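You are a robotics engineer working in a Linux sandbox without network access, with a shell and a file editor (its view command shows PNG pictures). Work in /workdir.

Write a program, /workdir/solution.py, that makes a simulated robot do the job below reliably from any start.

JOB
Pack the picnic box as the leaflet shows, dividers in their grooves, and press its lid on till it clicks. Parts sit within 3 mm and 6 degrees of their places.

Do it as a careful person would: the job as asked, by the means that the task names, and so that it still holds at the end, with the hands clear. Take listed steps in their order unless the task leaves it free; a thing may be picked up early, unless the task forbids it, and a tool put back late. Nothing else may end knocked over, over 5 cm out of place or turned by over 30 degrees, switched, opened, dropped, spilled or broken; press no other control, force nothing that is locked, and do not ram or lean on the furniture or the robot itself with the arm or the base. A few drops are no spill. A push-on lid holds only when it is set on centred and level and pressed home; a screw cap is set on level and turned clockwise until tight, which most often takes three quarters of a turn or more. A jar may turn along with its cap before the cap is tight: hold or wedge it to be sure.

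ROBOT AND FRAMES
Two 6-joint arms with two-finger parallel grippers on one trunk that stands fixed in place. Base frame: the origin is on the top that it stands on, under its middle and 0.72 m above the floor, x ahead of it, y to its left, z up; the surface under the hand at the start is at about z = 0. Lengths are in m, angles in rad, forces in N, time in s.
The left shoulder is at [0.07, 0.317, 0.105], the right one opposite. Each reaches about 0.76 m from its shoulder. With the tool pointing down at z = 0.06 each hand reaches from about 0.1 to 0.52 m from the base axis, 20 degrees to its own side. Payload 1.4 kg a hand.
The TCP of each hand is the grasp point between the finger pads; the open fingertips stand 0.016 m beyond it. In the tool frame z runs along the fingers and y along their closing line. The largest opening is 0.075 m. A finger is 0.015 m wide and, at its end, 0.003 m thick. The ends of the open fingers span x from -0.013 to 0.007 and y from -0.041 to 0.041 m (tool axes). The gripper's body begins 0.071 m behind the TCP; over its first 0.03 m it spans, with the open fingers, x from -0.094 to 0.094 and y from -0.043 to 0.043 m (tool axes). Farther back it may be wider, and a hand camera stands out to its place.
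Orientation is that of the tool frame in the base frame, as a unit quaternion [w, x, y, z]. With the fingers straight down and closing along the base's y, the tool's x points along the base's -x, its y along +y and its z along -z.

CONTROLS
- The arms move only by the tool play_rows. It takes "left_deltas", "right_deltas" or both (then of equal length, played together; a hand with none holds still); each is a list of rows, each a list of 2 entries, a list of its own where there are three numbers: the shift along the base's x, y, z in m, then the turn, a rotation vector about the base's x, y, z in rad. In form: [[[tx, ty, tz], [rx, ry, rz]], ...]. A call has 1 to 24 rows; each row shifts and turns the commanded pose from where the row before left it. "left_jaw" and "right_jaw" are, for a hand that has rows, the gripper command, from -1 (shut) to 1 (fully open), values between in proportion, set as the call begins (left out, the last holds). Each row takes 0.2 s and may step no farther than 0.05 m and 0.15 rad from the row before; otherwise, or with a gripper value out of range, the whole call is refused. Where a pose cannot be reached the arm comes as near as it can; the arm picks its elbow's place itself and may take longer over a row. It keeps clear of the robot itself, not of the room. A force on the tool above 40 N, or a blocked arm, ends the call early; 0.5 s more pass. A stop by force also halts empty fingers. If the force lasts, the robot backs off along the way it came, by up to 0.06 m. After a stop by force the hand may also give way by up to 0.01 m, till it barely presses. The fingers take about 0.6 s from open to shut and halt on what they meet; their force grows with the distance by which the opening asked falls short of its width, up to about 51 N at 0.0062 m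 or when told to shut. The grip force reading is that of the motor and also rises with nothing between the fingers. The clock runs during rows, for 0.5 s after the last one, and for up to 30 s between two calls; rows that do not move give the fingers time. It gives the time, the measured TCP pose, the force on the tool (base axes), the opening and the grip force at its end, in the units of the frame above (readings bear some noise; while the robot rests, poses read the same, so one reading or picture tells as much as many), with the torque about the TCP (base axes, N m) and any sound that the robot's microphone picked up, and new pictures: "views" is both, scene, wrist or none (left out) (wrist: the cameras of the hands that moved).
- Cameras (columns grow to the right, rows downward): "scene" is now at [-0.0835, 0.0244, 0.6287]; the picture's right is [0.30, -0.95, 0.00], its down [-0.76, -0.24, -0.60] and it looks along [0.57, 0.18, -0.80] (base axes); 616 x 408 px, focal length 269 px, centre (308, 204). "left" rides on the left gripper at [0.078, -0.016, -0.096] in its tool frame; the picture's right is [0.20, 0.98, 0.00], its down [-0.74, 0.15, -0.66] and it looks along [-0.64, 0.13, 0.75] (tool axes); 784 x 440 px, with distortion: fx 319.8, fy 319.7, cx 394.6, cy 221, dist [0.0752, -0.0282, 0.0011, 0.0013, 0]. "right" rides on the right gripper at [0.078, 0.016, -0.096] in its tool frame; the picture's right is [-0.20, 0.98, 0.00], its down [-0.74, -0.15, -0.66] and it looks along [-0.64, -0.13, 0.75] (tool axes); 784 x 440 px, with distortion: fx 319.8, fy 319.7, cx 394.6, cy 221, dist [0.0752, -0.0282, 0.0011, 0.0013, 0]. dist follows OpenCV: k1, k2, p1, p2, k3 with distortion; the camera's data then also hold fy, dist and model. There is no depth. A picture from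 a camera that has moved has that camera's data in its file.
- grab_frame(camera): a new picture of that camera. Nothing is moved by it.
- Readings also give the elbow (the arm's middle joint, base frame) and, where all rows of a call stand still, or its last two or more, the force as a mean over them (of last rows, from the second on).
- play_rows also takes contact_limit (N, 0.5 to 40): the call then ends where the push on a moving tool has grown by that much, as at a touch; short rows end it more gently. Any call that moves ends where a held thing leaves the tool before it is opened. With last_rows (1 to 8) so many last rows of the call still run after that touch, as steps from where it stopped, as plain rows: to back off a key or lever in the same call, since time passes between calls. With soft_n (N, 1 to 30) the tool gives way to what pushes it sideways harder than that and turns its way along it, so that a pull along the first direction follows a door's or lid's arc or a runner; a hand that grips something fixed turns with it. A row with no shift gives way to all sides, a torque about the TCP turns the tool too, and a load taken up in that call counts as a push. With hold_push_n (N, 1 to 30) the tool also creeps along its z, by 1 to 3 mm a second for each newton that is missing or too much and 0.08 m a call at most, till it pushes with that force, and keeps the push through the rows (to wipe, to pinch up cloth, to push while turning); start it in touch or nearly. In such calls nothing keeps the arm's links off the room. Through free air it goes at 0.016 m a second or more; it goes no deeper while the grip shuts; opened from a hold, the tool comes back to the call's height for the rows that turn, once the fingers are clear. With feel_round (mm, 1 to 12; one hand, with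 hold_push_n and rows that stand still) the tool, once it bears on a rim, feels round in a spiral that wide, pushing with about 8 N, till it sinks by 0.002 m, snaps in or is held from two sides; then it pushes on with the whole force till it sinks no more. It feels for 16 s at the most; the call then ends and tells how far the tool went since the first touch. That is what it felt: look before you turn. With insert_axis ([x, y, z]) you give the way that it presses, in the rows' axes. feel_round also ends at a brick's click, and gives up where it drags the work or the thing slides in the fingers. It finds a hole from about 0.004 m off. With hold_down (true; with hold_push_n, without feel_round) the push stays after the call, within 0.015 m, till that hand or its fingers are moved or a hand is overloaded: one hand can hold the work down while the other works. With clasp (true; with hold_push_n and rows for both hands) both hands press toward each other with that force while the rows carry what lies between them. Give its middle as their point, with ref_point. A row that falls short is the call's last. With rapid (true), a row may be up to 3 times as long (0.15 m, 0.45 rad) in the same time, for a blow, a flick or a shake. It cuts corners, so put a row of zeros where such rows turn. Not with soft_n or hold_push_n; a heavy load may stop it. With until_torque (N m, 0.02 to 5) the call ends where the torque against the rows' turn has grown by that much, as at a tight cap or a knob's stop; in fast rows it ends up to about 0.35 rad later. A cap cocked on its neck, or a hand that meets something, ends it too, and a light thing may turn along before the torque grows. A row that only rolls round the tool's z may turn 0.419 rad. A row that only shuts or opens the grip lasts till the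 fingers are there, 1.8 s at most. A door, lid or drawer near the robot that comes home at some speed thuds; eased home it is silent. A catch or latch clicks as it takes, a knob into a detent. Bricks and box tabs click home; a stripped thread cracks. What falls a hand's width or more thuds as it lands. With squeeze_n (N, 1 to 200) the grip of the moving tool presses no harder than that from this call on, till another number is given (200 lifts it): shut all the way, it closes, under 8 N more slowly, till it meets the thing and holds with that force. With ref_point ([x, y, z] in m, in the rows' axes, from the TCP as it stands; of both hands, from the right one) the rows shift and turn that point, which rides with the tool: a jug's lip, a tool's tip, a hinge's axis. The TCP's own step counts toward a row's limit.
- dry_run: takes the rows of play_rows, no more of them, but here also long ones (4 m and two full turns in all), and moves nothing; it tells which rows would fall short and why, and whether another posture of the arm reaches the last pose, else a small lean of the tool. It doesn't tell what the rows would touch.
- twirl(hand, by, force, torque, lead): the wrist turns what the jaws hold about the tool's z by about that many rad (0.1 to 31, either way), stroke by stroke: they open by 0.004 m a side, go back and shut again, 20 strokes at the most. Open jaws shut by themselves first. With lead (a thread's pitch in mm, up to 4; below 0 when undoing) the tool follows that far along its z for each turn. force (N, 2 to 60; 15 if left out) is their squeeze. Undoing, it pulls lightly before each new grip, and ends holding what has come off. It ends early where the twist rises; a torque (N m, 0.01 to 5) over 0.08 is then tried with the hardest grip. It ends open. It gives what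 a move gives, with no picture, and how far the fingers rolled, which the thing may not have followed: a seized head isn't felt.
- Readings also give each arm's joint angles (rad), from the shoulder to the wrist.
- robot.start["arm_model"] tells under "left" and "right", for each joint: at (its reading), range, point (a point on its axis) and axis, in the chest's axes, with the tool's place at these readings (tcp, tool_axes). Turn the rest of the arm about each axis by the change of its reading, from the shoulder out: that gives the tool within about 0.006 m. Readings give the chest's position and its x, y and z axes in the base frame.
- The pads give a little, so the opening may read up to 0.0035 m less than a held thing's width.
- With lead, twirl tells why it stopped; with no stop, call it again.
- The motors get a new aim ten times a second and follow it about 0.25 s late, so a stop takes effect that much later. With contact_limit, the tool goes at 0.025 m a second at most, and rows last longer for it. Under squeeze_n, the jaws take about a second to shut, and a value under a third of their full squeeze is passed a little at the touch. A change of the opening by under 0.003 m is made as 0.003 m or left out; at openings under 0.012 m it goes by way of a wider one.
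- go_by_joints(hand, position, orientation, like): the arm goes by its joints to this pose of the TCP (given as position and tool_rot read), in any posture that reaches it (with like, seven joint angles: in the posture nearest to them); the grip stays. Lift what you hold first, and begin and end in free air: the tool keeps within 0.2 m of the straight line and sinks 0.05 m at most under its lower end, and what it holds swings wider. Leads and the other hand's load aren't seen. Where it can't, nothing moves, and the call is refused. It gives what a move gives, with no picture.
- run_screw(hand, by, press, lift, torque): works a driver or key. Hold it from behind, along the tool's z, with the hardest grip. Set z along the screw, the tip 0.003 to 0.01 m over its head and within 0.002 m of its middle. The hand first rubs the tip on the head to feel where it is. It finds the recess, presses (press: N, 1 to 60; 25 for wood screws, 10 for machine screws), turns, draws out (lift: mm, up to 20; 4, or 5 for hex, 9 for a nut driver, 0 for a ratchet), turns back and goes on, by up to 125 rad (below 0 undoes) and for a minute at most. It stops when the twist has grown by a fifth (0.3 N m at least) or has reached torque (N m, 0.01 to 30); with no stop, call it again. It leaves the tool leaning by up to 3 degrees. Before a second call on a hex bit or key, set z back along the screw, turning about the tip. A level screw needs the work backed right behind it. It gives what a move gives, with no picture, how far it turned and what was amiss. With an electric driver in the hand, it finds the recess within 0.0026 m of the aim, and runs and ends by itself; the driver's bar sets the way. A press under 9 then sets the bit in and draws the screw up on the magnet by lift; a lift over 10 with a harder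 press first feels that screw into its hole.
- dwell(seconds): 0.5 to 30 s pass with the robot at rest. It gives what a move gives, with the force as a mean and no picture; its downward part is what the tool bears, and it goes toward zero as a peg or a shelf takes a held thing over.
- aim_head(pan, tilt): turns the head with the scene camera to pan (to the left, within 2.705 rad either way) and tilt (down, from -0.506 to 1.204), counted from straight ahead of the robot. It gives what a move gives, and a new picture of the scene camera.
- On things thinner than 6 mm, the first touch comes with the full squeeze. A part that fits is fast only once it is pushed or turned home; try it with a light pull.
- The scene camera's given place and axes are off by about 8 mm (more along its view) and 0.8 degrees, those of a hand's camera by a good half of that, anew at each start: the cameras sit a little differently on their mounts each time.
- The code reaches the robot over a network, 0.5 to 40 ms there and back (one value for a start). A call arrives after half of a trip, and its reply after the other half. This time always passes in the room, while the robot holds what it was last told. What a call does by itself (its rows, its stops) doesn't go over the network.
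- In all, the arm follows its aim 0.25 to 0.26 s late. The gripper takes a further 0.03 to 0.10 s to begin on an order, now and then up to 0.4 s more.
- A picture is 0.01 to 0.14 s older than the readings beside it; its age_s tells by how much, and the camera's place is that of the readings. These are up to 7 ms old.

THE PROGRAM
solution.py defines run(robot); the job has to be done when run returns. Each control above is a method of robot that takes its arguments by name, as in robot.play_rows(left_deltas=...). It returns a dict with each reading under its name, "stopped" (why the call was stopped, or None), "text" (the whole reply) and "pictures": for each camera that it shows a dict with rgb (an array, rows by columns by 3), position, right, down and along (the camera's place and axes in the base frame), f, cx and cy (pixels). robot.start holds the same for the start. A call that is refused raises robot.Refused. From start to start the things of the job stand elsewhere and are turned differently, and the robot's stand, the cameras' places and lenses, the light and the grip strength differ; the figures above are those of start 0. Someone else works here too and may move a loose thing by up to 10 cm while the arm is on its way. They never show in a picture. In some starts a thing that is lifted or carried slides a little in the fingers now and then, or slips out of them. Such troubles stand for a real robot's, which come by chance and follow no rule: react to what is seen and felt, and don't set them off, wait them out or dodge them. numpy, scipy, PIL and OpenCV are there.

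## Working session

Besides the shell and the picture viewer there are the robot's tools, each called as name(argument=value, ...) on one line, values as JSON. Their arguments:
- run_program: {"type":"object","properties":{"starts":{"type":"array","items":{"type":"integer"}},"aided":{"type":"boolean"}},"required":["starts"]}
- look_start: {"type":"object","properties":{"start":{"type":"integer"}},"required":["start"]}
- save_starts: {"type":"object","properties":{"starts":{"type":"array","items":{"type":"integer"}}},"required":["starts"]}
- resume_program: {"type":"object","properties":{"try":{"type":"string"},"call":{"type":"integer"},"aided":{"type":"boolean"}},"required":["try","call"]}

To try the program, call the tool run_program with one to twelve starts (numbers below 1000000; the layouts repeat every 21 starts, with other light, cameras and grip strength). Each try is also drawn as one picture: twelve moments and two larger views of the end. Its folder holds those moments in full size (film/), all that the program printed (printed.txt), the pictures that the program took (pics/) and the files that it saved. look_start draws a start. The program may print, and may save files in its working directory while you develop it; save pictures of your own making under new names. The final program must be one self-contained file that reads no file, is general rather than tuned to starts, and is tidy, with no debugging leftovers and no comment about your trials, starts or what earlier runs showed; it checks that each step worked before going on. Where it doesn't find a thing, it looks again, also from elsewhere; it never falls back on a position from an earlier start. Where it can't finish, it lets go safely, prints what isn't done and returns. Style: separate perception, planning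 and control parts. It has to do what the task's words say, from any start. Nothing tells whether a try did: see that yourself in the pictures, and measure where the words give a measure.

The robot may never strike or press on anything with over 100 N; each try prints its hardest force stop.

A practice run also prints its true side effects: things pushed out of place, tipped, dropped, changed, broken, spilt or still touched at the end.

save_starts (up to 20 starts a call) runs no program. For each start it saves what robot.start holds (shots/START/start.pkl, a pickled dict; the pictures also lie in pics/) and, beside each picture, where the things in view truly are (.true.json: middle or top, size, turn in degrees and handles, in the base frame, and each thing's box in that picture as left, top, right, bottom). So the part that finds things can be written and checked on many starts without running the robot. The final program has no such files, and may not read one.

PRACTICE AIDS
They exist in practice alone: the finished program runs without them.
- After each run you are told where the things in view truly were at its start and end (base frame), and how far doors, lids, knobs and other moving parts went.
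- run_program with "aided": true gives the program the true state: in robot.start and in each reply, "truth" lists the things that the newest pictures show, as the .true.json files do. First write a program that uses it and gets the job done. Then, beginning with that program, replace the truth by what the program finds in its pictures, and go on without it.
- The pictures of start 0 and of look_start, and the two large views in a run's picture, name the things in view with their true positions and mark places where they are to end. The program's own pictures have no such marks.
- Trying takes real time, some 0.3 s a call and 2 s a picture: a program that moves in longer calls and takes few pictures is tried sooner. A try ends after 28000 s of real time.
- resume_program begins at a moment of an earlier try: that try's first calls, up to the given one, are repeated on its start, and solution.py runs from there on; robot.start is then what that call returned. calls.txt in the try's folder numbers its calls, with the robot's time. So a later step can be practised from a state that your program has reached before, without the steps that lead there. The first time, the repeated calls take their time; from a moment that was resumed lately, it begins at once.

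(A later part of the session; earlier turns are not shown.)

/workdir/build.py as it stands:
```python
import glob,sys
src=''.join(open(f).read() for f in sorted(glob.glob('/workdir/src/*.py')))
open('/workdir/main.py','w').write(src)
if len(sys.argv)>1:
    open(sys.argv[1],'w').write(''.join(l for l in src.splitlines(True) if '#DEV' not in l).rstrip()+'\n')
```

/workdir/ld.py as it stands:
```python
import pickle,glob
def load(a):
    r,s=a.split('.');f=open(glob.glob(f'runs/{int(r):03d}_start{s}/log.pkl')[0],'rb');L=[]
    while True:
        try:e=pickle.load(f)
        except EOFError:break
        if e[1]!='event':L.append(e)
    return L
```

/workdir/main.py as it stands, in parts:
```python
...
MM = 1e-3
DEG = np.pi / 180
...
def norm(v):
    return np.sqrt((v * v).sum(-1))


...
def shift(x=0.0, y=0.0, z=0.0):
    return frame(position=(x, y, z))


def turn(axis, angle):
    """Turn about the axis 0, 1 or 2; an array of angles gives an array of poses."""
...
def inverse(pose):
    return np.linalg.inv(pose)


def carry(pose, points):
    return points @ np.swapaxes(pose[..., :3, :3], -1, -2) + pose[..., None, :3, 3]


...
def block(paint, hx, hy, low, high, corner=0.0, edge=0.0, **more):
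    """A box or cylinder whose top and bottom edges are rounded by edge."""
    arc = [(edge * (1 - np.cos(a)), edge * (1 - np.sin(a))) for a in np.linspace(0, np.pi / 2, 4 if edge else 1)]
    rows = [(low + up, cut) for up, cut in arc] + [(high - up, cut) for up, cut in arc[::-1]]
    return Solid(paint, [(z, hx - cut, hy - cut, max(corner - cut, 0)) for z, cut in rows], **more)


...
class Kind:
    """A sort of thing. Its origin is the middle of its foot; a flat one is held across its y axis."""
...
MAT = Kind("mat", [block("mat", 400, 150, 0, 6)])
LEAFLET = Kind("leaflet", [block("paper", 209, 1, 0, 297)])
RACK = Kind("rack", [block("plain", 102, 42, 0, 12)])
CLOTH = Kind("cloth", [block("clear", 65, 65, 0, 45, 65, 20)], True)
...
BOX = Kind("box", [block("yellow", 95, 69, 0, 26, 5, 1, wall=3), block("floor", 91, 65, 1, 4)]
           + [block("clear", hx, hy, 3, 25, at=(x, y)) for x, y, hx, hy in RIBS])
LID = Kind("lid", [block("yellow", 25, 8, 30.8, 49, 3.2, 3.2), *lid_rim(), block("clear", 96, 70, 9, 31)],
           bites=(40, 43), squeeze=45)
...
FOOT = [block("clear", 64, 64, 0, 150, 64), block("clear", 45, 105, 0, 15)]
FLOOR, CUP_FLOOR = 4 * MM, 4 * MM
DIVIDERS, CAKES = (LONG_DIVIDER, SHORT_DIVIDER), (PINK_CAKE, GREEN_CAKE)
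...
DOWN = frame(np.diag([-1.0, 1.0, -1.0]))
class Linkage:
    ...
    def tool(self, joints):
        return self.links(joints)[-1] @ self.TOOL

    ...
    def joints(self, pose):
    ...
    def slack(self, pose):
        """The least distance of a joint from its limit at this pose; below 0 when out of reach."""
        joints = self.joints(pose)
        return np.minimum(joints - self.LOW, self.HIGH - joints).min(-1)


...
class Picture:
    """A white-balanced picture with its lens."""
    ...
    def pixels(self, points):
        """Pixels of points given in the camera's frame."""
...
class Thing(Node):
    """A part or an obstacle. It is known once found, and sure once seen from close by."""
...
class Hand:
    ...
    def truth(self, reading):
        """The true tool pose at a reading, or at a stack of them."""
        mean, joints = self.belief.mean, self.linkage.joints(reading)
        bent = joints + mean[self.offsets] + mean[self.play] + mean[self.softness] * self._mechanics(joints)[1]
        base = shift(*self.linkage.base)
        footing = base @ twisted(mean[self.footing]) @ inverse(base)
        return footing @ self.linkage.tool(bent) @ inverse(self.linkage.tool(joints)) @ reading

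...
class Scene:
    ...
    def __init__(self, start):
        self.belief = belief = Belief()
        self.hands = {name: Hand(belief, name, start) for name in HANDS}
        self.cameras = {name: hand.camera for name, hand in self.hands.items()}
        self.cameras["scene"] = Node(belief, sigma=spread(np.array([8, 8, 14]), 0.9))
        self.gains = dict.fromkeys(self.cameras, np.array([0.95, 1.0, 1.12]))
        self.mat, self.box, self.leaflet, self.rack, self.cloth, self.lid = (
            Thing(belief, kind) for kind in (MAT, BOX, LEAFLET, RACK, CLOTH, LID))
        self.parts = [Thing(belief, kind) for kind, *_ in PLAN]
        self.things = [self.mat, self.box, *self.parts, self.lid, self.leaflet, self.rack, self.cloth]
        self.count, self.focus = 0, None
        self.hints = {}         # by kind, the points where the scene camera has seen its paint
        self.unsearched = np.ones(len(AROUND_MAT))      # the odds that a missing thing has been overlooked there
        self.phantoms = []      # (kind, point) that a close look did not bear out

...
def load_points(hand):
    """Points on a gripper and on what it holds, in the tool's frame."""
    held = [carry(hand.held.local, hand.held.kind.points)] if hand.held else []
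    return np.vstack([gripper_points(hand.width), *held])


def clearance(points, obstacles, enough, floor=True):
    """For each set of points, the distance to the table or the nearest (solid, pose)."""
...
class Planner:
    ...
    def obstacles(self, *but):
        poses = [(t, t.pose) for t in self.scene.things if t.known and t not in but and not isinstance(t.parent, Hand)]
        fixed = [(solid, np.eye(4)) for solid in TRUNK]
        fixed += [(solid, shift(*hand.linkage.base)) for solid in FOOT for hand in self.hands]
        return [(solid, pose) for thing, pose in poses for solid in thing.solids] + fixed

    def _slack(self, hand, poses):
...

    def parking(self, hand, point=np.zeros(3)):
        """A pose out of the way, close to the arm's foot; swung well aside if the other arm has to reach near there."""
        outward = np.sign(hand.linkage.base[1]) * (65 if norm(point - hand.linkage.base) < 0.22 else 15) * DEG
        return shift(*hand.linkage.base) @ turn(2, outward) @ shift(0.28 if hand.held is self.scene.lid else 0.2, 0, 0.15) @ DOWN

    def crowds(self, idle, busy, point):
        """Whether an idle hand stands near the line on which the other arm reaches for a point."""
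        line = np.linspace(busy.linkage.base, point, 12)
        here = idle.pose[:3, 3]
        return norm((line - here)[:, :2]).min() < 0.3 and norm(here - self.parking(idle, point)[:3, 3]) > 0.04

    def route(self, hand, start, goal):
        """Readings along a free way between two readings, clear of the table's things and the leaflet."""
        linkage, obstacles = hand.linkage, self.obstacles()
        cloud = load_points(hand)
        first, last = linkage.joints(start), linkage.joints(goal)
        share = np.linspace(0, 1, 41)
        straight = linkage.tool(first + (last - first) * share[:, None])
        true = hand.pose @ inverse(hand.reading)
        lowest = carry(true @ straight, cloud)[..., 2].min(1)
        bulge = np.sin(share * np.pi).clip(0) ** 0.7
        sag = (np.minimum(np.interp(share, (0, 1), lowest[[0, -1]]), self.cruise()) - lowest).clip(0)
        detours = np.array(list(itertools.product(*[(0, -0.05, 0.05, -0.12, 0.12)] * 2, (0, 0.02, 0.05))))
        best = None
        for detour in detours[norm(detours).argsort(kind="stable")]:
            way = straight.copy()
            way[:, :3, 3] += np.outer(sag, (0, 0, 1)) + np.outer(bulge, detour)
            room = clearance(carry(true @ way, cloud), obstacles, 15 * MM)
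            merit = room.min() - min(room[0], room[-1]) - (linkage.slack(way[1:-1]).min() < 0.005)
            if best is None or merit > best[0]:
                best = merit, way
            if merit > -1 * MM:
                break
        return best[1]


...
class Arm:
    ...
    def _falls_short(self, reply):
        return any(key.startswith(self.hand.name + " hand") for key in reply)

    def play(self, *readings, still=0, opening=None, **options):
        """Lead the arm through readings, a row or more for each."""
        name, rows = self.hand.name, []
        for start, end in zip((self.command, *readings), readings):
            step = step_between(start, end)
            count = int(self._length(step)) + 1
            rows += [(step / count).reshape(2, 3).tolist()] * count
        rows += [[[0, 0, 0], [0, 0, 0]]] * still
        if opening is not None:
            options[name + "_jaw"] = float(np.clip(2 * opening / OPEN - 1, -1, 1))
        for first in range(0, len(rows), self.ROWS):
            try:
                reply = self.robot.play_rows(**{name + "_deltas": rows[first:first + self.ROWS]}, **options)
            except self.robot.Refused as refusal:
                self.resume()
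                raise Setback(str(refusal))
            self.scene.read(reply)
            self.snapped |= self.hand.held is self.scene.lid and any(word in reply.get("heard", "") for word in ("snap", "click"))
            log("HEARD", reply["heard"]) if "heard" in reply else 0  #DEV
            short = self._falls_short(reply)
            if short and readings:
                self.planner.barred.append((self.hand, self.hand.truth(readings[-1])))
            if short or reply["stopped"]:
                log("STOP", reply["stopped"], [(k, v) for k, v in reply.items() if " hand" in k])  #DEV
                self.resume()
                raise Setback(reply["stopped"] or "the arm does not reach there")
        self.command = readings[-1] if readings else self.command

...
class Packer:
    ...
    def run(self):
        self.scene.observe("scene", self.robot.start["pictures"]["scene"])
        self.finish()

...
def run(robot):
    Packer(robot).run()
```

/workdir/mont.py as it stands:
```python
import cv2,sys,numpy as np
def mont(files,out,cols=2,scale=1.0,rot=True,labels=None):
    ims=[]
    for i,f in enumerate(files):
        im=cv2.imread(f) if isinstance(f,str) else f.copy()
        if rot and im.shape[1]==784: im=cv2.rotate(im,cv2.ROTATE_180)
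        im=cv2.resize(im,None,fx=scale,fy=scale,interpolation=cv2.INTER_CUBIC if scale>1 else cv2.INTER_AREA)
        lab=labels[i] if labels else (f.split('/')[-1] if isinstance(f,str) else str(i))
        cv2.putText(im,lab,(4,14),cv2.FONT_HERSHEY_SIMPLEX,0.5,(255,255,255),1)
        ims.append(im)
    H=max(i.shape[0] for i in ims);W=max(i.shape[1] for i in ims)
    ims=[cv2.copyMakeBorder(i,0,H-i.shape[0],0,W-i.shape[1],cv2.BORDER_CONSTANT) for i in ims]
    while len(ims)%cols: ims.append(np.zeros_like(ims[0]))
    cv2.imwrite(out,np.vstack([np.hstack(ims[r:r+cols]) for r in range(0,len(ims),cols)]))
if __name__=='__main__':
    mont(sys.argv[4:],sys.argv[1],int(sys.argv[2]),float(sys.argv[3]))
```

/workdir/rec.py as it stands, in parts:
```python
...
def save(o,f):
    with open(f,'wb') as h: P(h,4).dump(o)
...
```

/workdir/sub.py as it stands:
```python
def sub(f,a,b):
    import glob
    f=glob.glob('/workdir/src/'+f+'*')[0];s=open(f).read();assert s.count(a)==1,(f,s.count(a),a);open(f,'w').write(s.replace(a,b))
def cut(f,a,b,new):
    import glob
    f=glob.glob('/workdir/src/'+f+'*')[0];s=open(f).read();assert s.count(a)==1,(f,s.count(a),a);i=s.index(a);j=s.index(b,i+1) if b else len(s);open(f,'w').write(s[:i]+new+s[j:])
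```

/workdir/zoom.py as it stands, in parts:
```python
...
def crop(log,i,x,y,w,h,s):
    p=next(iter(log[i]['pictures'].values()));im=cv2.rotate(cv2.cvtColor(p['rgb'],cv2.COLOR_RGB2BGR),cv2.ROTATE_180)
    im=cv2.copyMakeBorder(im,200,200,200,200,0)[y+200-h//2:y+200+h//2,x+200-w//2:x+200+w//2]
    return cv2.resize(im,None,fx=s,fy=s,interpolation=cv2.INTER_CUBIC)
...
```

View /workdir/v/a.png

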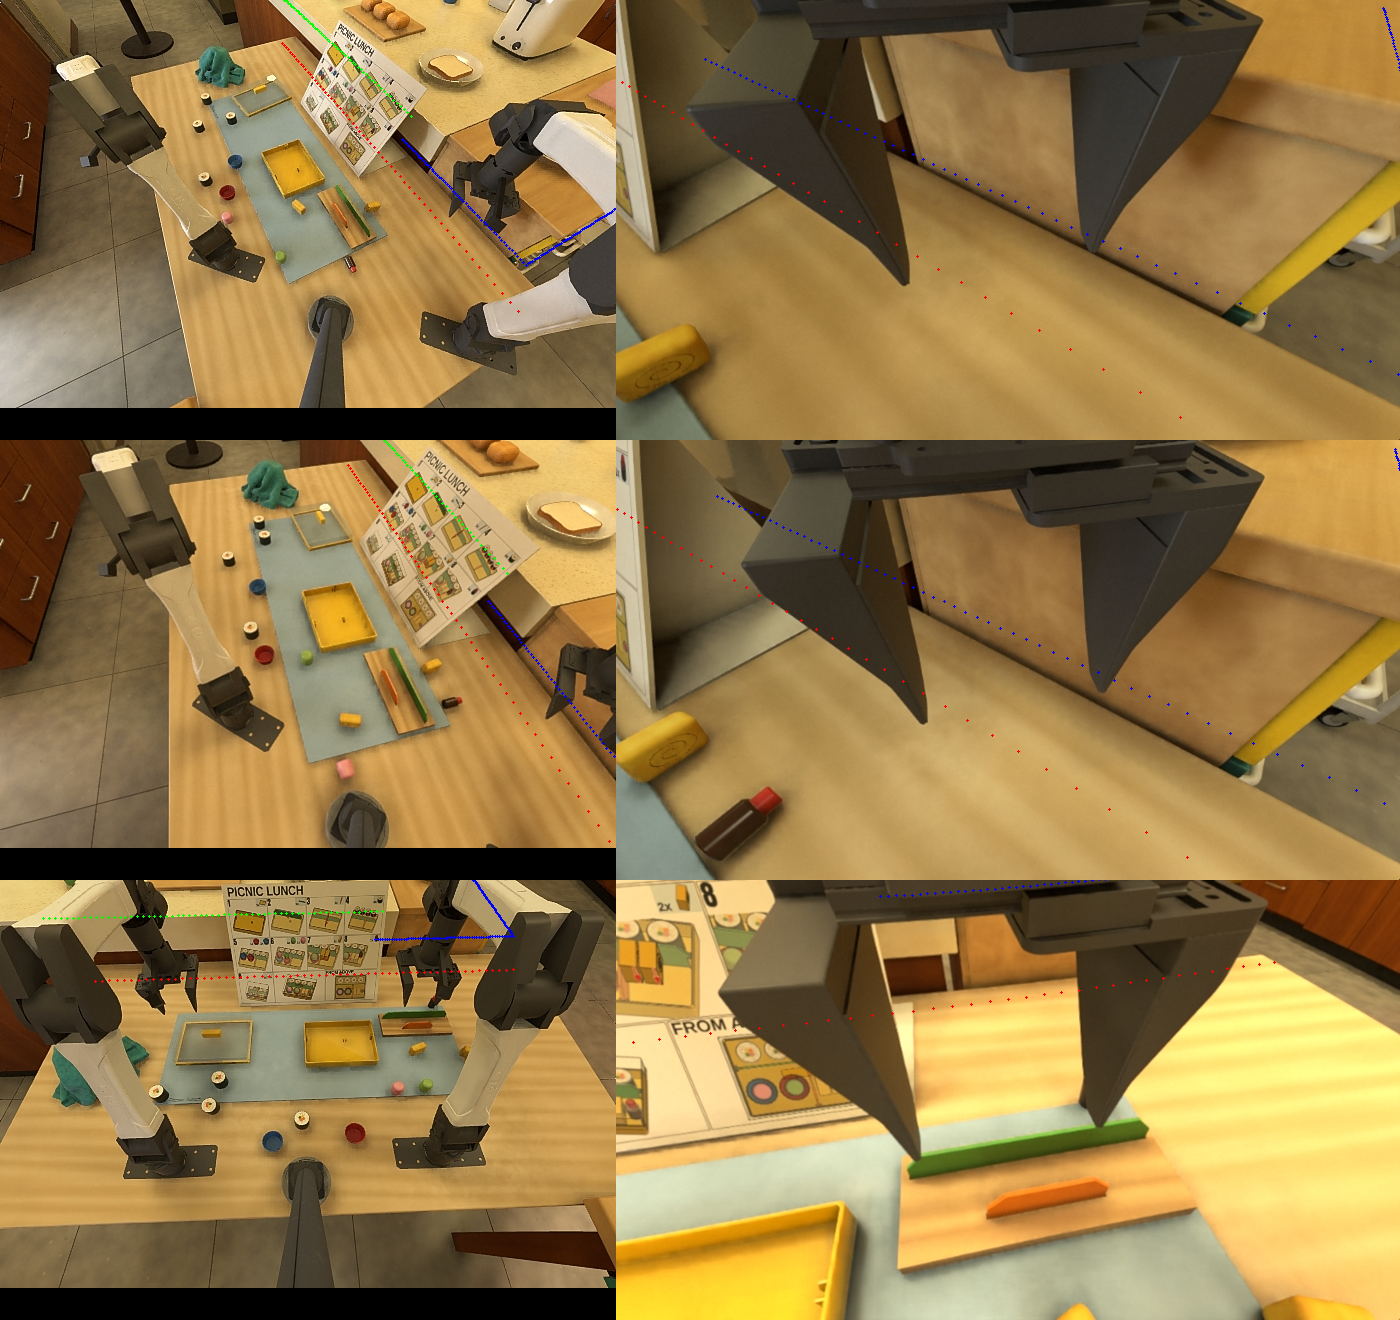

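```bash
cd /workdir; cat > e.py <<'E'
from sub import *
sub('b','''RACK = Kind(''','''COUNTER = Kind("counter", [block("clear", 1000, 300, 0, 210, at=(0, 660))])    # kitchen units behind the table, seen from the mat
RACK = Kind(''')
sub('d','''        self.mat, self.box, self.leaflet, self.rack, self.cloth, self.lid = (
            Thing(belief, kind) for kind in (MAT, BOX, LEAFLET, RACK, CLOTH, LID))
''','''        self.mat, self.box, self.leaflet, self.rack, self.cloth, self.lid = (
            Thing(belief, kind) for kind in (MAT, BOX, LEAFLET, RACK, CLOTH, LID))
''')
sub('e','''        fixed += [(solid, shift(*hand.linkage.base)) for solid in FOOT for hand in self.hands]
''','''        fixed += [(solid, shift(*hand.linkage.base)) for solid in FOOT for hand in self.hands]
        fixed += [(COUNTER, self.scene.mat.pose)] if self.scene.mat.known else []
''')
sub('b','''COUNTER = Kind("counter", [block("clear", 1000, 300, 0, 210, at=(0, 660))])    # kitchen units behind the table, seen from the mat
''','')
sub('b','''FLOOR, CUP_FLOOR =''','''COUNTER = block("clear", 1200, 300, 0, 210, at=(0, 660))    # the kitchen units behind the table, in the mat's frame
FLOOR, CUP_FLOOR =''')
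cut('e','    def parking(','    def crowds(','''    def parking(self, hand, point=np.zeros(3)):
        """A pose out of the way near the arm's foot: higher over furniture, and aside if the other arm has to reach near there."""
        outward = np.sign(hand.linkage.base[1]) * (65 if norm(point - hand.linkage.base) < 0.22 else 15) * DEG
        spot = shift(*hand.linkage.base) @ turn(2, outward) @ shift(0.28 if hand.held is self.scene.lid else 0.2)
        low, high = spot @ shift(z=0.15) @ DOWN, spot @ shift(0.02, 0, 0.27) @ turn(1, -40 * DEG) @ DOWN
        return low if clearance(carry(low, load_points(hand)), self.obstacles(), 25 * MM) > 20 * MM else high

''')
sub('f','''            short = self._falls_short(reply)
            if short and readings:
                self.planner.barred.append((self.hand, self.hand.truth(readings[-1])))
            if short or reply["stopped"]:
''','''            short = self._falls_short(reply)
            if readings and (short or "force" in (reply["stopped"] or "")):
                self.planner.barred.append((self.hand, self.hand.truth(readings[-1])))
            if short or reply["stopped"]:
''')
E
python3 e.py; python3 build.py; cat > a.py <<'E'
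import numpy as np, rec, main as M
np.set_printoptions(precision=3,suppress=True,linewidth=200)
pk=rec.load('runs/028_start9/snap/cp0000.pkl');s=pk.scene;P=pk.planner;h=s.hands['right']
for pt in (np.zeros(3),h.linkage.base):
  for hh in s.hands.values():
    p=P.parking(hh,pt);print(p[:3,3],hh.linkage.joints(p),hh.linkage.slack(p))
def show(a,b):
    way=P.route(h,a,b);room=M.clearance(M.carry(way,M.load_points(h)),P.obstacles(),.05);print(room[::2]*1e3,h.linkage.slack(way).min())
park=P.parking(h)
show(h.reading,park)
g=h.linkage.tool(np.array([0.313,0.567,1.525,1.431,0.575,-1.032]))
show(park,g);show(g,park)
for q in ([1.0,0.3,1.9,1.2,0,0],[.6,0.3,1.7,1.3,0,1.5],[1.3,0.8,1.0,1.0,0,-1.5]):
    g=h.linkage.tool(np.array(q));print(g[:3,3]);show(park,g)
E
python3 a.py; cat tr.py; python3 -c "
from ld import *
L=load('28.1');print([q['truth'] for n,nm,kw,q in L if 'truth' in q][-12][:3])"
```

```text
[0.253 0.352 0.15 ] [ 0.262 -0.101  1.823  1.42  -0.    -0.   ] 0.11548970417546855
[ 0.273 -0.357  0.27 ] [-0.262 -0.498  1.693  1.248 -0.    -0.   ] 0.28709124882397585
[0.253 0.352 0.15 ] [ 0.262 -0.101  1.823  1.42  -0.    -0.   ] 0.11548970417546855
[ 0.153 -0.499  0.27 ] [-1.134 -0.498  1.693  1.248  0.    -0.   ] 0.28709124882397585
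[-22.847 -16.56  -15.909 -12.723 -12.261 -12.445 -10.289  -8.993  -8.98   -8.497  -8.689  -8.206  -8.151  -5.381   0.187   7.492  14.822  22.169  29.524  36.879  44.226] 0.19495304068047403
[44.226 46.407 44.512 43.572 43.641 44.682 48.649 50.    50.    50.    47.508 38.623 22.217 10.125 17.287 11.408 17.937 24.801 14.075  6.637  4.455] 0.02820777200877167
[ 4.455  6.637 14.075 24.801 17.937 11.408 17.287 10.125 22.217 38.623 47.508 50.    50.    50.    48.649 44.682 43.641 43.572 44.512 46.407 44.226] 0.02820777200877167
[ 0.183 -0.109  0.041]
[44.226 46.434 43.145 38.166 32.082 26.695 24.399 26.471 33.692 41.552 48.355 50.    50.    50.    50.    50.    50.    50.    50.    49.902 24.784] 0.11062464750894807
[ 0.337 -0.165  0.073]
[44.226 37.569 32.276 28.647 26.885 26.58  29.629 34.38  39.862 44.213 44.986 45.376 46.163 48.073 42.415 34.273 23.944 13.354  7.901  4.27  -4.318] 0.21152904837301412
[0.161 0.231 0.064]
[44.226 41.603 38.183 33.94  28.853 24.483 25.707 34.661 48.139 50.    50.    50.    50.    50.    50.    50.    50.    50.    50.    34.598  5.305] 0.28709124882397585
"""tr.py run name [first last]: truth of things over a run"""
import sys;from rd import rd
last=None;a=[int(x) for x in sys.argv[3:]]+[0,9999][len(sys.argv)-3:]
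for n,name,kw,r in rd(sys.argv[1]):
    if name!='event' and 'truth' in r and a[0]<=n<=a[1]:
        s=['%s %s y%d t%d z%s'%(t['name'][:12],[round(x*1e3) for x in t['centre']],t.get('yaw',0),t.get('tilt',0),[round(x*1e3) for x in t.get('foot_top_z',[])]) for t in r['truth'] if any(k in t['name'] for k in sys.argv[2].split(',')) and 'centre' in t]
        if s and s!=last: print(n,*s,sep=' | ');last=s
[{'name': 'seaweed rice roll', 'centre': [0.406, 0.193, 0.025], 'size': [0.036, 0.036, 0.03], 'yaw': 83.0, 'tilt': 0, 'foot_top_z': [0.01, 0.04]}, {'name': 'long divider', 'centre': [0.404, 0.224, 0.027], 'size': [0.183, 0.003, 0.034], 'yaw': 45.0, 'tilt': 0, 'foot_top_z': [0.01, 0.044]}, {'name': 'short divider', 'centre': [0.362, 0.245, 0.027], 'size': [0.082, 0.003, 0.034], 'yaw': -45.0, 'tilt': 0, 'foot_top_z': [0.01, 0.044]}]
```

```bash
cd /workdir; cat > e.py <<'E'
from sub import *
sub('e','''            merit = room.min() - min(room[0], room[-1]) - (linkage.slack(way[1:-1]).min() < 0.005)
''','''            needed = np.minimum(room[0] + 0.06 * share, room[-1] + 0.06 * (1 - share)).clip(max=max(room[[0, -1]].min(), 5 * MM))
            merit = (room - needed).min() - (linkage.slack(way[1:-1]).min() < 0.005)
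''')
E
python3 e.py; python3 build.py; python3 a.py | tail -9; cat > fin.py <<'E'
"""fin.py run[.start] : last true misfits in the box (aided runs)"""
import sys,glob,numpy as np;from ld import *
import main as M
NM={'long divider':'LD','short divider':'SD','seaweed rice roll':'ro','fluted cup':'cu','rice cake':'ca','omelette slice':'om','sauce bottle':'bo'}
PL=[('LD',0,19),('SD',16,-24.5),*[('ro',u,43.5) for u in(-63,-21,21,63)],('cu',-64,-25),('cu',-13,-25),('ca',-64,-25),('ca',-13,-25),('om',32.3,-25),('om',54.2,-25),('bo',79.5,-25)]
def final(run,upto=99999):
    box=None;res={};y0=None
    for n,nm,kw,q in load(run):
        if n>upto: break
        T=q.get('truth') or []
        for t in T:
            if 'box' in t['name'] and 'centre' in t: box=t
        if box is None: continue
        if y0 is None: y0=-135 if abs(box['centre'][1])>.1 and abs((box['yaw']%180)-45)<20 else -90
        a=np.radians(box['yaw']+180*round((y0-box['yaw'])/180));R=np.array([[np.cos(a),np.sin(a)],[-np.sin(a),np.cos(a)]])
        for t in T:
            if t['name'] in NM and 'centre' in t and any(b is box for b in T):
                p=R@(np.array(t['centre'][:2])-box['centre'][:2])*1e3
                if abs(p[0])<95 and abs(p[1])<69 and t['foot_top_z'][0]<.03:
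                    i=min((i for i in range(13) if PL[i][0]==NM[t['name']]),key=lambda i:np.hypot(*(p-PL[i][1:])))
                    yaw=(t['yaw']-np.degrees(a)+45)%90-45 if PL[i][0] in('LD','SD','om') else 0
                    res[i]=(n,p-PL[i][1:],yaw,t['tilt'],t['foot_top_z'][0]*1e3)
    return res
if __name__=='__main__':
  n,_,s=sys.argv[1].partition('.')
  for d in sorted(glob.glob(f'/workdir/runs/{int(n):03d}_start{s or "*"}')):
    r=final(n+'.'+d.split('start')[-1],*map(int,sys.argv[2:]))
    print(d.split('start')[-1],' '.join('%s(%.1f %.1f%s%s%s)'%(PL[i][0],*r[i][1],' y%d'%r[i][2] if abs(r[i][2])>1 else '',' t%d'%r[i][3] if r[i][3] else '',' z%d'%r[i][4] if r[i][4]>10.5 else '') for i in sorted(r)))
E
python3 fin.py 28; python3 lg.py 28 | grep -o "box [.0-9 ?]*"
```

```text
[-22.847 -10.786  -6.696  -1.471   2.802   5.109   6.678   8.458  10.204  16.326  22.092  28.165  33.956  39.034  43.293  46.721  49.291  50.     50.     50.     44.226] 0.036133086857131236
[44.226 46.407 44.512 43.572 43.641 44.682 48.649 50.    50.    50.    47.508 38.623 22.217 10.125 17.287 11.408 17.937 24.801 14.075  6.637  4.455] 0.02820777200877167
[ 4.455  6.637 14.075 24.801 17.937 11.408 17.287 10.125 22.217 38.623 47.508 50.    50.    50.    48.649 44.682 43.641 43.572 44.512 46.407 44.226] 0.02820777200877167
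[ 0.183 -0.109  0.041]
[44.226 46.434 43.145 38.166 32.082 26.695 24.399 26.471 33.692 41.552 48.355 50.    50.    50.    50.    50.    50.    50.    50.    49.902 24.784] 0.11062464750894807
[ 0.337 -0.165  0.073]
[44.226 37.569 32.276 28.647 26.885 26.58  29.629 34.38  39.862 44.213 44.986 45.376 46.163 48.073 42.415 34.273 23.944 13.354  7.901  4.27  -4.318] 0.21152904837301412
[0.161 0.231 0.064]
[44.226 41.603 38.183 33.94  28.853 24.483 25.707 34.661 48.139 50.    50.    50.    50.    50.    50.    50.    50.    50.    50.    34.598  5.305] 0.28709124882397585
1 LD(0.7 0.1) SD(-0.4 -1.0) ro(-1.3 -1.8) ro(-1.6 0.3) ro(0.2 -1.1) ro(0.6 -2.5) cu(-0.3 -1.2) cu(-0.4 0.3) ca(-0.3 0.3 z14) ca(0.3 1.0 z14) om(-0.5 -2.6) om(0.2 0.3) bo(-0.3 -1.9)
13 LD(0.4 0.1) SD(-0.0 -0.7) ro(-0.7 -1.5) ro(-0.2 -2.1) ro(0.2 0.0) ro(1.3 0.1) cu(-0.6 -0.2) cu(-0.0 0.0) ca(-1.3 -0.9 z14) ca(-0.7 -0.7 t180 z14) om(0.7 0.1) om(0.7 -0.2) bo(1.6 -0.5)
14 LD(1.4 -0.6) SD(0.3 -0.2) ro(0.8 -1.1) ro(0.5 -0.4) ro(0.9 -1.8) ro(0.6 -2.5) cu(1.1 0.3) cu(0.3 -0.5) ca(1.1 0.3 z14) ca(1.0 -1.2 z14) om(0.2 -0.5) om(1.7 0.3) bo(-0.3 -0.5)
3 LD(0.7 0.1) SD(-0.4 0.5) ro(0.1 -0.4) ro(1.2 0.3) ro(0.9 -0.4) ro(-0.1 -0.4) cu(-0.3 0.3) cu(-0.4 0.3) ca(-0.3 0.3 z14) ca(1.0 0.3 z14) om(0.2 2.4 y3) om(0.2 0.3 t180) bo(-0.3 -0.5)
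5 LD(-1.0 0.0) SD(0.0 -0.5) ro(0.0 -1.5) ro(0.0 -0.5) ro(0.0 0.5) ro(1.0 -0.5) cu(-1.0 2.0) cu(0.0 0.0) ca(-1.0 0.0 z14) ca(-1.0 -1.0 z14) om(-1.3 0.0) om(-1.2 2.0) bo(-0.5 1.0)
9 LD(0.7 0.1) SD(0.3 -0.2) ro(0.8 -1.1) ro(1.2 0.3) ro(0.2 -1.1) ro(0.6 0.3) cu(-1.8 0.3) cu(-0.4 1.7) ca(-1.8 -1.2 z14) ca(1.0 -1.2 z14) om(-1.2 -0.5) om(1.0 1.0) bo(1.1 -1.9)
box  
box .33 .14 .83 .78 .13 .42 .66 .46 .56 .44 .66 .18 .35 
box  
box .29 .06 .34 .62 .32 .33 .75 .37 .88 1.10 .24 .19 .24 
box .32 .08 .39 .64 .43 .36 .77 .33 .89 1.54 .27 .19 .19 
box .31 .09 .39 .69 .43 .40 .76 .32 .90 1.03 .28 .21 .21 
box  
box .21 .15 .19 .24 .27 .61 .22 .16 .19 .36 .17 .29 .11 
box  
box .08 .33 .66 .17 .29 .41 .45 .28 .50 .22 .37 .20 .30 
box  
box .24 .17 .63 .16 .15 .36 1.04 .16 .39 .54 .49 .77 .35 
box .23 .16 .59 .18 .18 .36 .82 .16 1.37 .57 .54 .78 .35 
box .22 .15 .71 .18 .19 .37 .88 .20 .89 .63 .57 .78 .38 
box  
box .20 .17 .29 .29 .45 .19 .65 1.22 .68 .79 .40 .39 .59 
box .18 .20 .36 .33 .48 .22 .65 .14 .70 1.28 .39 .38 .57 
```

```bash
cd /workdir; python3 -c "
from PIL import Image
a=Image.open('runs/028_start13/film.png');print(a.size)
a.crop((0,a.height-a.height*2//5,a.width,a.height)).save('v/a.png')
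"; python3 lg.py 28.13; python3 lg.py 28.3 300 700
```

```text
(1280, 1000)
## 13 | 0 box  | 6 LD l0° h1.2 =0.74[0.6 2.1 -0.1 0.3 0.3 -0.1] | 60 SD l0° h-0.9 =0.56 | 113 roll l10° !stopped in row 2 (left hand):  | 137 roll !stopped in row 2 (left hand):  | 138 roll =0.11 | 150 roll l21° =0.31 | 178 roll l16° =0.29 | 203 roll l41° =0.46 | 229 BC l12° =0.54 | 253 RC l2° =0.67[-1.7 1. 0.1 0.4 0.9 0.] | 277 RC ok0.67 | 277 PC l5° =1.61[-4.8 -0.2 0.3 0.4 0.2 0.] | 302 PC l0° =0.60 | 331 PC ok0.6 | 331 GC r49°> b r42°> b l32°> b !the arm does not reach there | 341 GC l32°> =aside | 368 GC l1° =0.33 | 392 OM l22° =0.28 | 415 OM l24° =0.34 | 438 BO l10° =0.35 | 458 box .29 .06 .34 .62 .32 .33 .75 .37 .88 1.10 .24 .19 .24 | 464 GC l0° =0.39 | 495 box .32 .08 .39 .64 .43 .36 .77 .33 .89 1.54 .27 .19 .19 | 501 GC l0° =0.54 | 528 box .31 .09 .39 .69 .43 .40 .76 .32 .90 1.03 .28 .21 .21 | 534 GC ok0.74 | 537 lid l47°> =aside | 563 lid l20° =0.44
## 3 | 305 RC ok0.15 | 305 PC l1° =0.54 | 328 GC l1° =0.32 | 353 OM l19° =0.10 | 380 OM l21°> =aside | 399 OM l36°> =aside | 424 OM l10° =0.25 | 445 BO l10° =0.22 | 465 box .08 .33 .66 .17 .29 .41 .45 .28 .50 .22 .37 .20 .30 | 471 lid l54°> =aside | 489 lid l20° =0.31
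```

View /workdir/v/a.png

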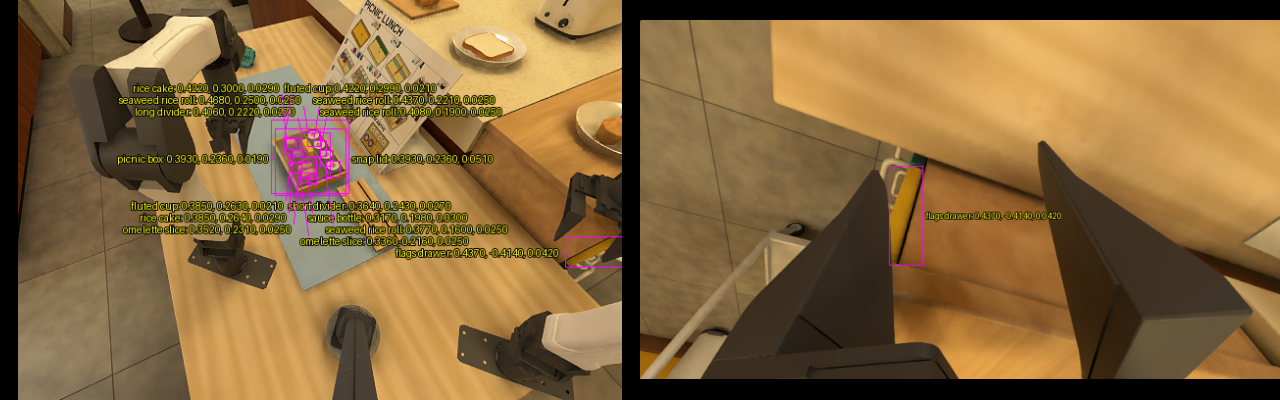

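```bash
cd /workdir; ls -la v | head -40; cat rect.py | head -30; ls runs | head -20
```

```text
total 64836
drwxr-xr-x  2 agent agent     4096 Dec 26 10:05 .
drwxr-xr-x 10 agent agent     4096 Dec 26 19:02 ..
-rw-r--r--  1 agent agent   544380 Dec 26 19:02 a.png
-rw-r--r--  1 agent agent  1212879 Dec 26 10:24 b.png
-rw-r--r--  1 agent agent  1825665 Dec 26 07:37 c.png
-rw-r--r--  1 agent agent 40696055 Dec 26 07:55 cal5.pkl
-rw-r--r--  1 agent agent  1137692 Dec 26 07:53 plan.png
-rw-r--r--  1 agent agent     4931 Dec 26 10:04 rep0.txt
-rw-r--r--  1 agent agent     4462 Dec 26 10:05 rep1.txt
-rw-r--r--  1 agent agent 20933898 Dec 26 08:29 sc.pkl
-rw-r--r--  1 agent agent     5022 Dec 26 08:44 scene.txt
from dev import *
P='runs/005_start5/pics/'
def load(n):
    p=json.load(open(P+n+'_right.json'));im=cv2.imread(P+n+'_right.png')
    K=np.array([[p['f'],0,p['cx']],[0,p['fy'],p['cy']],[0,0,1]]);return im,K,np.array(p['dist'])
S=6
def warp(im,K,D,H):
    u,v=np.meshgrid(np.arange(220*S)/S-110,85-np.arange(170*S)/S)
    X=np.stack([u,v,np.ones_like(u)],-1)@H.T
    X=X/X[...,2:]
    uv=cv2.projectPoints(X.reshape(-1,1,3),np.zeros(3),np.zeros(3),K,D)[0].reshape(u.shape+(2,)).astype('f4')
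    return cv2.remap(im,uv[...,0],uv[...,1],cv2.INTER_LANCZOS4),cv2.remap(np.ones(im.shape[:2],'f4'),uv[...,0],uv[...,1],cv2.INTER_LINEAR)
im,K,D=load('007')
c=np.array([[1158-784,700-440],[1361-784,690-440],[1402-784,866-440],[1160-784,863-440]],float); c=[783,439]-c
W=np.array([[-98.5,72.5],[98.5,72.5],[98.5,-72.5],[-98.5,-72.5]])
x=cv2.undistortPoints(c.reshape(-1,1,2),K,D).reshape(-1,2)
H=cv2.getPerspectiveTransform(W.astype('f4'),x.astype('f4'))
for it in range(3):
    w,_=warp(im,K,D,H); g=cv2.GaussianBlur(w[...,0].astype('f4'),(0,0),1.5)
    lines=[]
    for side in range(4):
        pts=[]
        for t in np.linspace(-0.85,0.85,60):
            s=np.arange(-4,5,0.1)
            if side==0: u,v=t*98+0*s,72.5+s
            if side==1: u,v=98.5+s,t*72+0*s
            if side==2: u,v=t*98+0*s,-72.5-s
            if side==3: u,v=-98.5-s,t*72+0*s
            pr=cv2.remap(g,((u+110)*S).astype('f4')[None],((85-v)*S).astype('f4')[None],cv2.INTER_LINEAR)[0]
            k=np.argmax(np.gradient(pr)); pts.append((u[k],v[k]))
002_start1
004_start5
005_start5
006_start26
007_start17
008_start7
009_start7
010_start7
011_start7
012_start7
013_start3
013_start5
013_start7
014_start10
014_start17
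014_start3
014_start4
014_start5
014_start9
015_start0
```

View /workdir/v/plan.png

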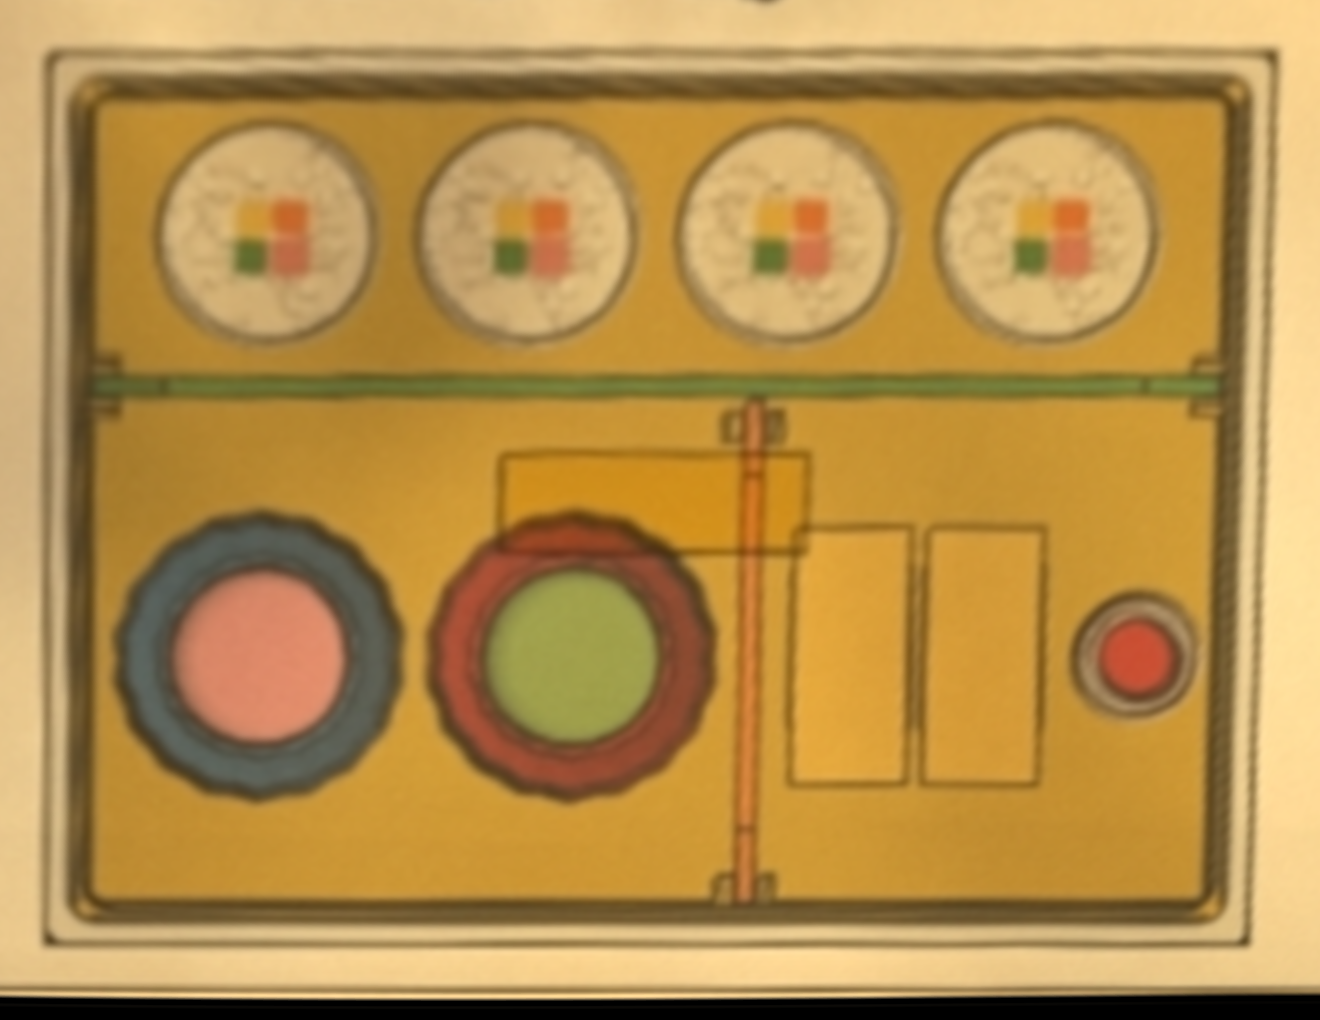

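```bash
cd /workdir; cat > a.py <<'E'
import cv2,numpy as np
np.set_printoptions(precision=1,suppress=True)
H=cv2.getPerspectiveTransform(np.float32([(48,50),(1277,49),(1248,943),(45,942)]),np.float32([[-98.5,72.5],[98.5,72.5],[98.5,-72.5],[-98.5,-72.5]]))
P=np.float32([(266,232),(527,231),(788,231),(1048,231),(660,386),(750,650),(258,656),(572,656),(851,655),(983,655),(1135,655),(655,503),(94,500),(1215,500),(660,98),(660,901)])
print(cv2.perspectiveTransform(P[None],H)[0].T)
E
python3 a.py; python3 tr.py 28.3 "omelette" 380 445 | cut -c1-200 | head -12; python3 tr.py 28.13 "cake" 330 392 | cut -c1-200| head -12; ls runs/028_start3/snap | grep -E "^0(3[5-9]|4[0-3])" | tr '\n' ' '; cat rv.py
```

```text
[[-63.2 -21.2  20.8  62.7   0.7  16.1 -64.  -12.8  32.5  54.   78.6   0.2
  -90.8  90.8  -0.2   2.2]
 [ 43.4  43.5  43.5  43.5  18.6 -24.3 -25.3 -25.3 -25.1 -25.1 -25.1  -0.4
    0.1   0.1  64.8 -65.6]]
380 | omelette sli [353, 232, 25] y-135 t0 z[10, 39] | omelette sli [302, -90, 10] y130 t90 z[0, 19]
389 | omelette sli [353, 232, 25] y-135 t0 z[10, 39] | omelette sli [302, -90, 10] y153 t90 z[0, 19]
390 | omelette sli [353, 232, 25] y-135 t0 z[10, 39] | omelette sli [302, -90, 10] y180 t90 z[0, 19]
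391 | omelette sli [353, 232, 25] y-135 t0 z[10, 39] | omelette sli [302, -91, 74] y114 t90 z[65, 84]
392 | omelette sli [353, 232, 25] y-135 t0 z[10, 39] | omelette sli [302, -91, 74] y123 t91 z[64, 84]
393 | omelette sli [353, 232, 25] y-135 t0 z[10, 39] | omelette sli [411, 442, 76] y144 t91 z[66, 86]
395 | omelette sli [353, 232, 25] y-135 t0 z[10, 39] | omelette sli [413, 440, 17] y2 t90 z[7, 27]
397 | omelette sli [353, 232, 25] y-135 t0 z[10, 39] | omelette sli [413, 440, 16] y117 t90 z[6, 25]
407 | omelette sli [353, 232, 25] y-135 t0 z[10, 39] | omelette sli [413, 440, 16] y112 t90 z[6, 25]
409 | omelette sli [353, 232, 25] y-135 t0 z[10, 39] | omelette sli [413, 440, 16] y-54 t90 z[6, 25]
410 | omelette sli [353, 232, 25] y-135 t0 z[10, 39] | omelette sli [413, 440, 16] y117 t90 z[6, 25]
411 | omelette sli [353, 232, 25] y-135 t0 z[10, 39] | omelette sli [413, 440, 16] y119 t90 z[6, 25]
330 | rice cake [422, 300, 30] y-121 t0 z[14, 45] | rice cake [128, 247, 14] y43 t99 z[-8, 36]
351 | rice cake [422, 300, 30] y-121 t0 z[14, 45] | rice cake [128, 248, 14] y43 t99 z[-8, 37]
352 | rice cake [422, 300, 30] y-121 t0 z[14, 45] | rice cake [128, 248, 14] y43 t99 z[-8, 36]
353 | rice cake [422, 300, 30] y-121 t0 z[14, 45] | rice cake [129, 250, 14] y44 t99 z[-8, 36]
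359 | rice cake [422, 300, 30] y-121 t0 z[14, 45] | rice cake [136, 245, 84] y42 t101 z[61, 107]
360 | rice cake [422, 300, 30] y-121 t0 z[14, 45] | rice cake [141, 241, 87] y41 t103 z[64, 110]
362 | rice cake [422, 300, 30] y-121 t0 z[14, 45] | rice cake [159, 93, 81] y48 t176 z[65, 98]
364 | rice cake [422, 300, 30] y-121 t0 z[14, 45] | rice cake [163, 92, 22] y48 t179 z[6, 38]
366 | rice cake [422, 300, 30] y-121 t0 z[14, 45] | rice cake [162, 91, 22] y48 t180 z[6, 37]
377 | rice cake [422, 300, 30] y-121 t0 z[14, 45] | rice cake [162, 92, 22] y48 t180 z[6, 37]
380 | rice cake [422, 300, 30] y-121 t0 z[14, 45] | rice cake [162, 91, 81] y48 t180 z[66, 97]
382 | rice cake [422, 300, 30] y-121 t0 z[14, 45] | rice cake [386, 261, 83] y147 t180 z[68, 99]
0350l.pkl 0353l.pkl 0356l.pkl 0359l.pkl 0361l.pkl 0363l.pkl 0369l.pkl 0371l.pkl 0373l.pkl 0375l.pkl 0377l.pkl 0380l.pkl 0383l.pkl 0386l.pkl 0388l.pkl 0394l.pkl 0396l.pkl 0399l.pkl 0403l.pkl 0406l.pkl 0408l.pkl 0417l.pkl 0419l.pkl 0421l.pkl 0424l.pkl 0427l.pkl 0430l.pkl 0432l.pkl 0438l.pkl """rv.py run scale w h idx[:x:y].. : replay with current code and draw overlays to v/a.png"""
import sys
from replay import *
from mont import mont
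s=float(sys.argv[2]);w,h=int(sys.argv[3]),int(sys.argv[4]);ids={int(a.split(':')[0]):[int(v) for v in a.split(':')[1:]] or ([392,220] if w>700 else [385,290]) for a in sys.argv[5:]};ims=[];lab=[]
for n,nm,sc,truth in replay(sys.argv[1],max(ids),min(ids)):
    if n in ids:
        x,y=ids[n];im=cv2.cvtColor((255*(sc.picture.rgb.clip(0,255)/255)**.8).astype('u1'),cv2.COLOR_RGB2BGR)
        if sc.close: im=cv2.rotate(im,cv2.ROTATE_180)
        x0,y0=x-w//2,y-h//2
        im=cv2.resize(cv2.copyMakeBorder(im,200,200,200,200,0)[y0+200:y0+200+h,x0+200:x0+200+w],None,fx=s,fy=s,interpolation=cv2.INTER_CUBIC)
        for _,m in sc.fits:
            if m is None: continue
            o,e,st,miss,sw=m.dbg
            for u,k,dd in zip(o.pixels,st,miss):
                if sc.close: u=sc.picture.size-1-u
                cv2.circle(im,tuple(np.round((u-(x0,y0)+.5)*s-.5).astype(int)),1,(0,255,0) if k>.1 and abs(dd)<.5 else (255,255,0) if k>.1 and abs(dd)<1 else (255,0,255),-1)
        ims.append(im);lab.append(str(n))
mont(ims,'/workdir/v/a.png',max(1,int(1600/(w*s))) if len(ims)>1 else 1,1,labels=lab,rot=False)
```

```bash
cd /workdir; cat > crop.py <<'E'
"""crop.py size zoom run:idx:name ... : raw crops round things (by truth) -> v/a.png"""
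import sys,glob,rec,main as M,numpy as np,cv2
from mont import mont
h,s=int(sys.argv[1]),float(sys.argv[2]);ims=[];lab=[]
for a in sys.argv[3:]:
    r,i,name=a.split(':');n,st=r.split('.')
    f=glob.glob(f'runs/{int(n):03d}_start{st}/snap/{int(i):04d}?.pkl')[0];sc,nm,d,truth=rec.load(f)
    P=M.Picture(d,np.ones(3));view=M.inverse(sc.cameras[nm].pose)
    T=[t for t in truth if name in t['name']];c=[M.carry(view,np.array([t['centre']])) for t in T];k=int(np.argmin([np.linalg.norm(x) for x in c]))
    x,y=P.pixels(c[k])[0].astype(int);im=cv2.copyMakeBorder(cv2.cvtColor(np.array(d['rgb']),cv2.COLOR_RGB2BGR),200,200,200,200,0)[y+200-h:y+200+h,x+200-h:x+200+h]
    ims.append(cv2.rotate(cv2.resize(im,None,fx=s,fy=s,interpolation=cv2.INTER_CUBIC),cv2.ROTATE_180));lab.append(f"{a} y{T[k]['yaw']} t{T[k]['tilt']}")
mont(ims,'/workdir/v/a.png',max(1,int(1500/(2*h*s))),1,labels=lab,rot=False)
E
ls runs/028_start13/snap | grep -E "^0(3[3-7])" | tr '\n' ' '; python3 crop.py 60 3 28.3:356:omel 28.3:359:omel 28.3:383:omel 28.3:386:omel 28.3:388:omel 28.3:403:omel 28.3:406:omel 28.3:427:omel
```

```text
0331l.pkl 0336l.pkl 0340l.pkl 0345l.pkl 0348l.pkl 0350l.pkl 0363l.pkl 0365l.pkl 0368l.pkl 0371l.pkl 0374l.pkl 0376l.pkl 
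```

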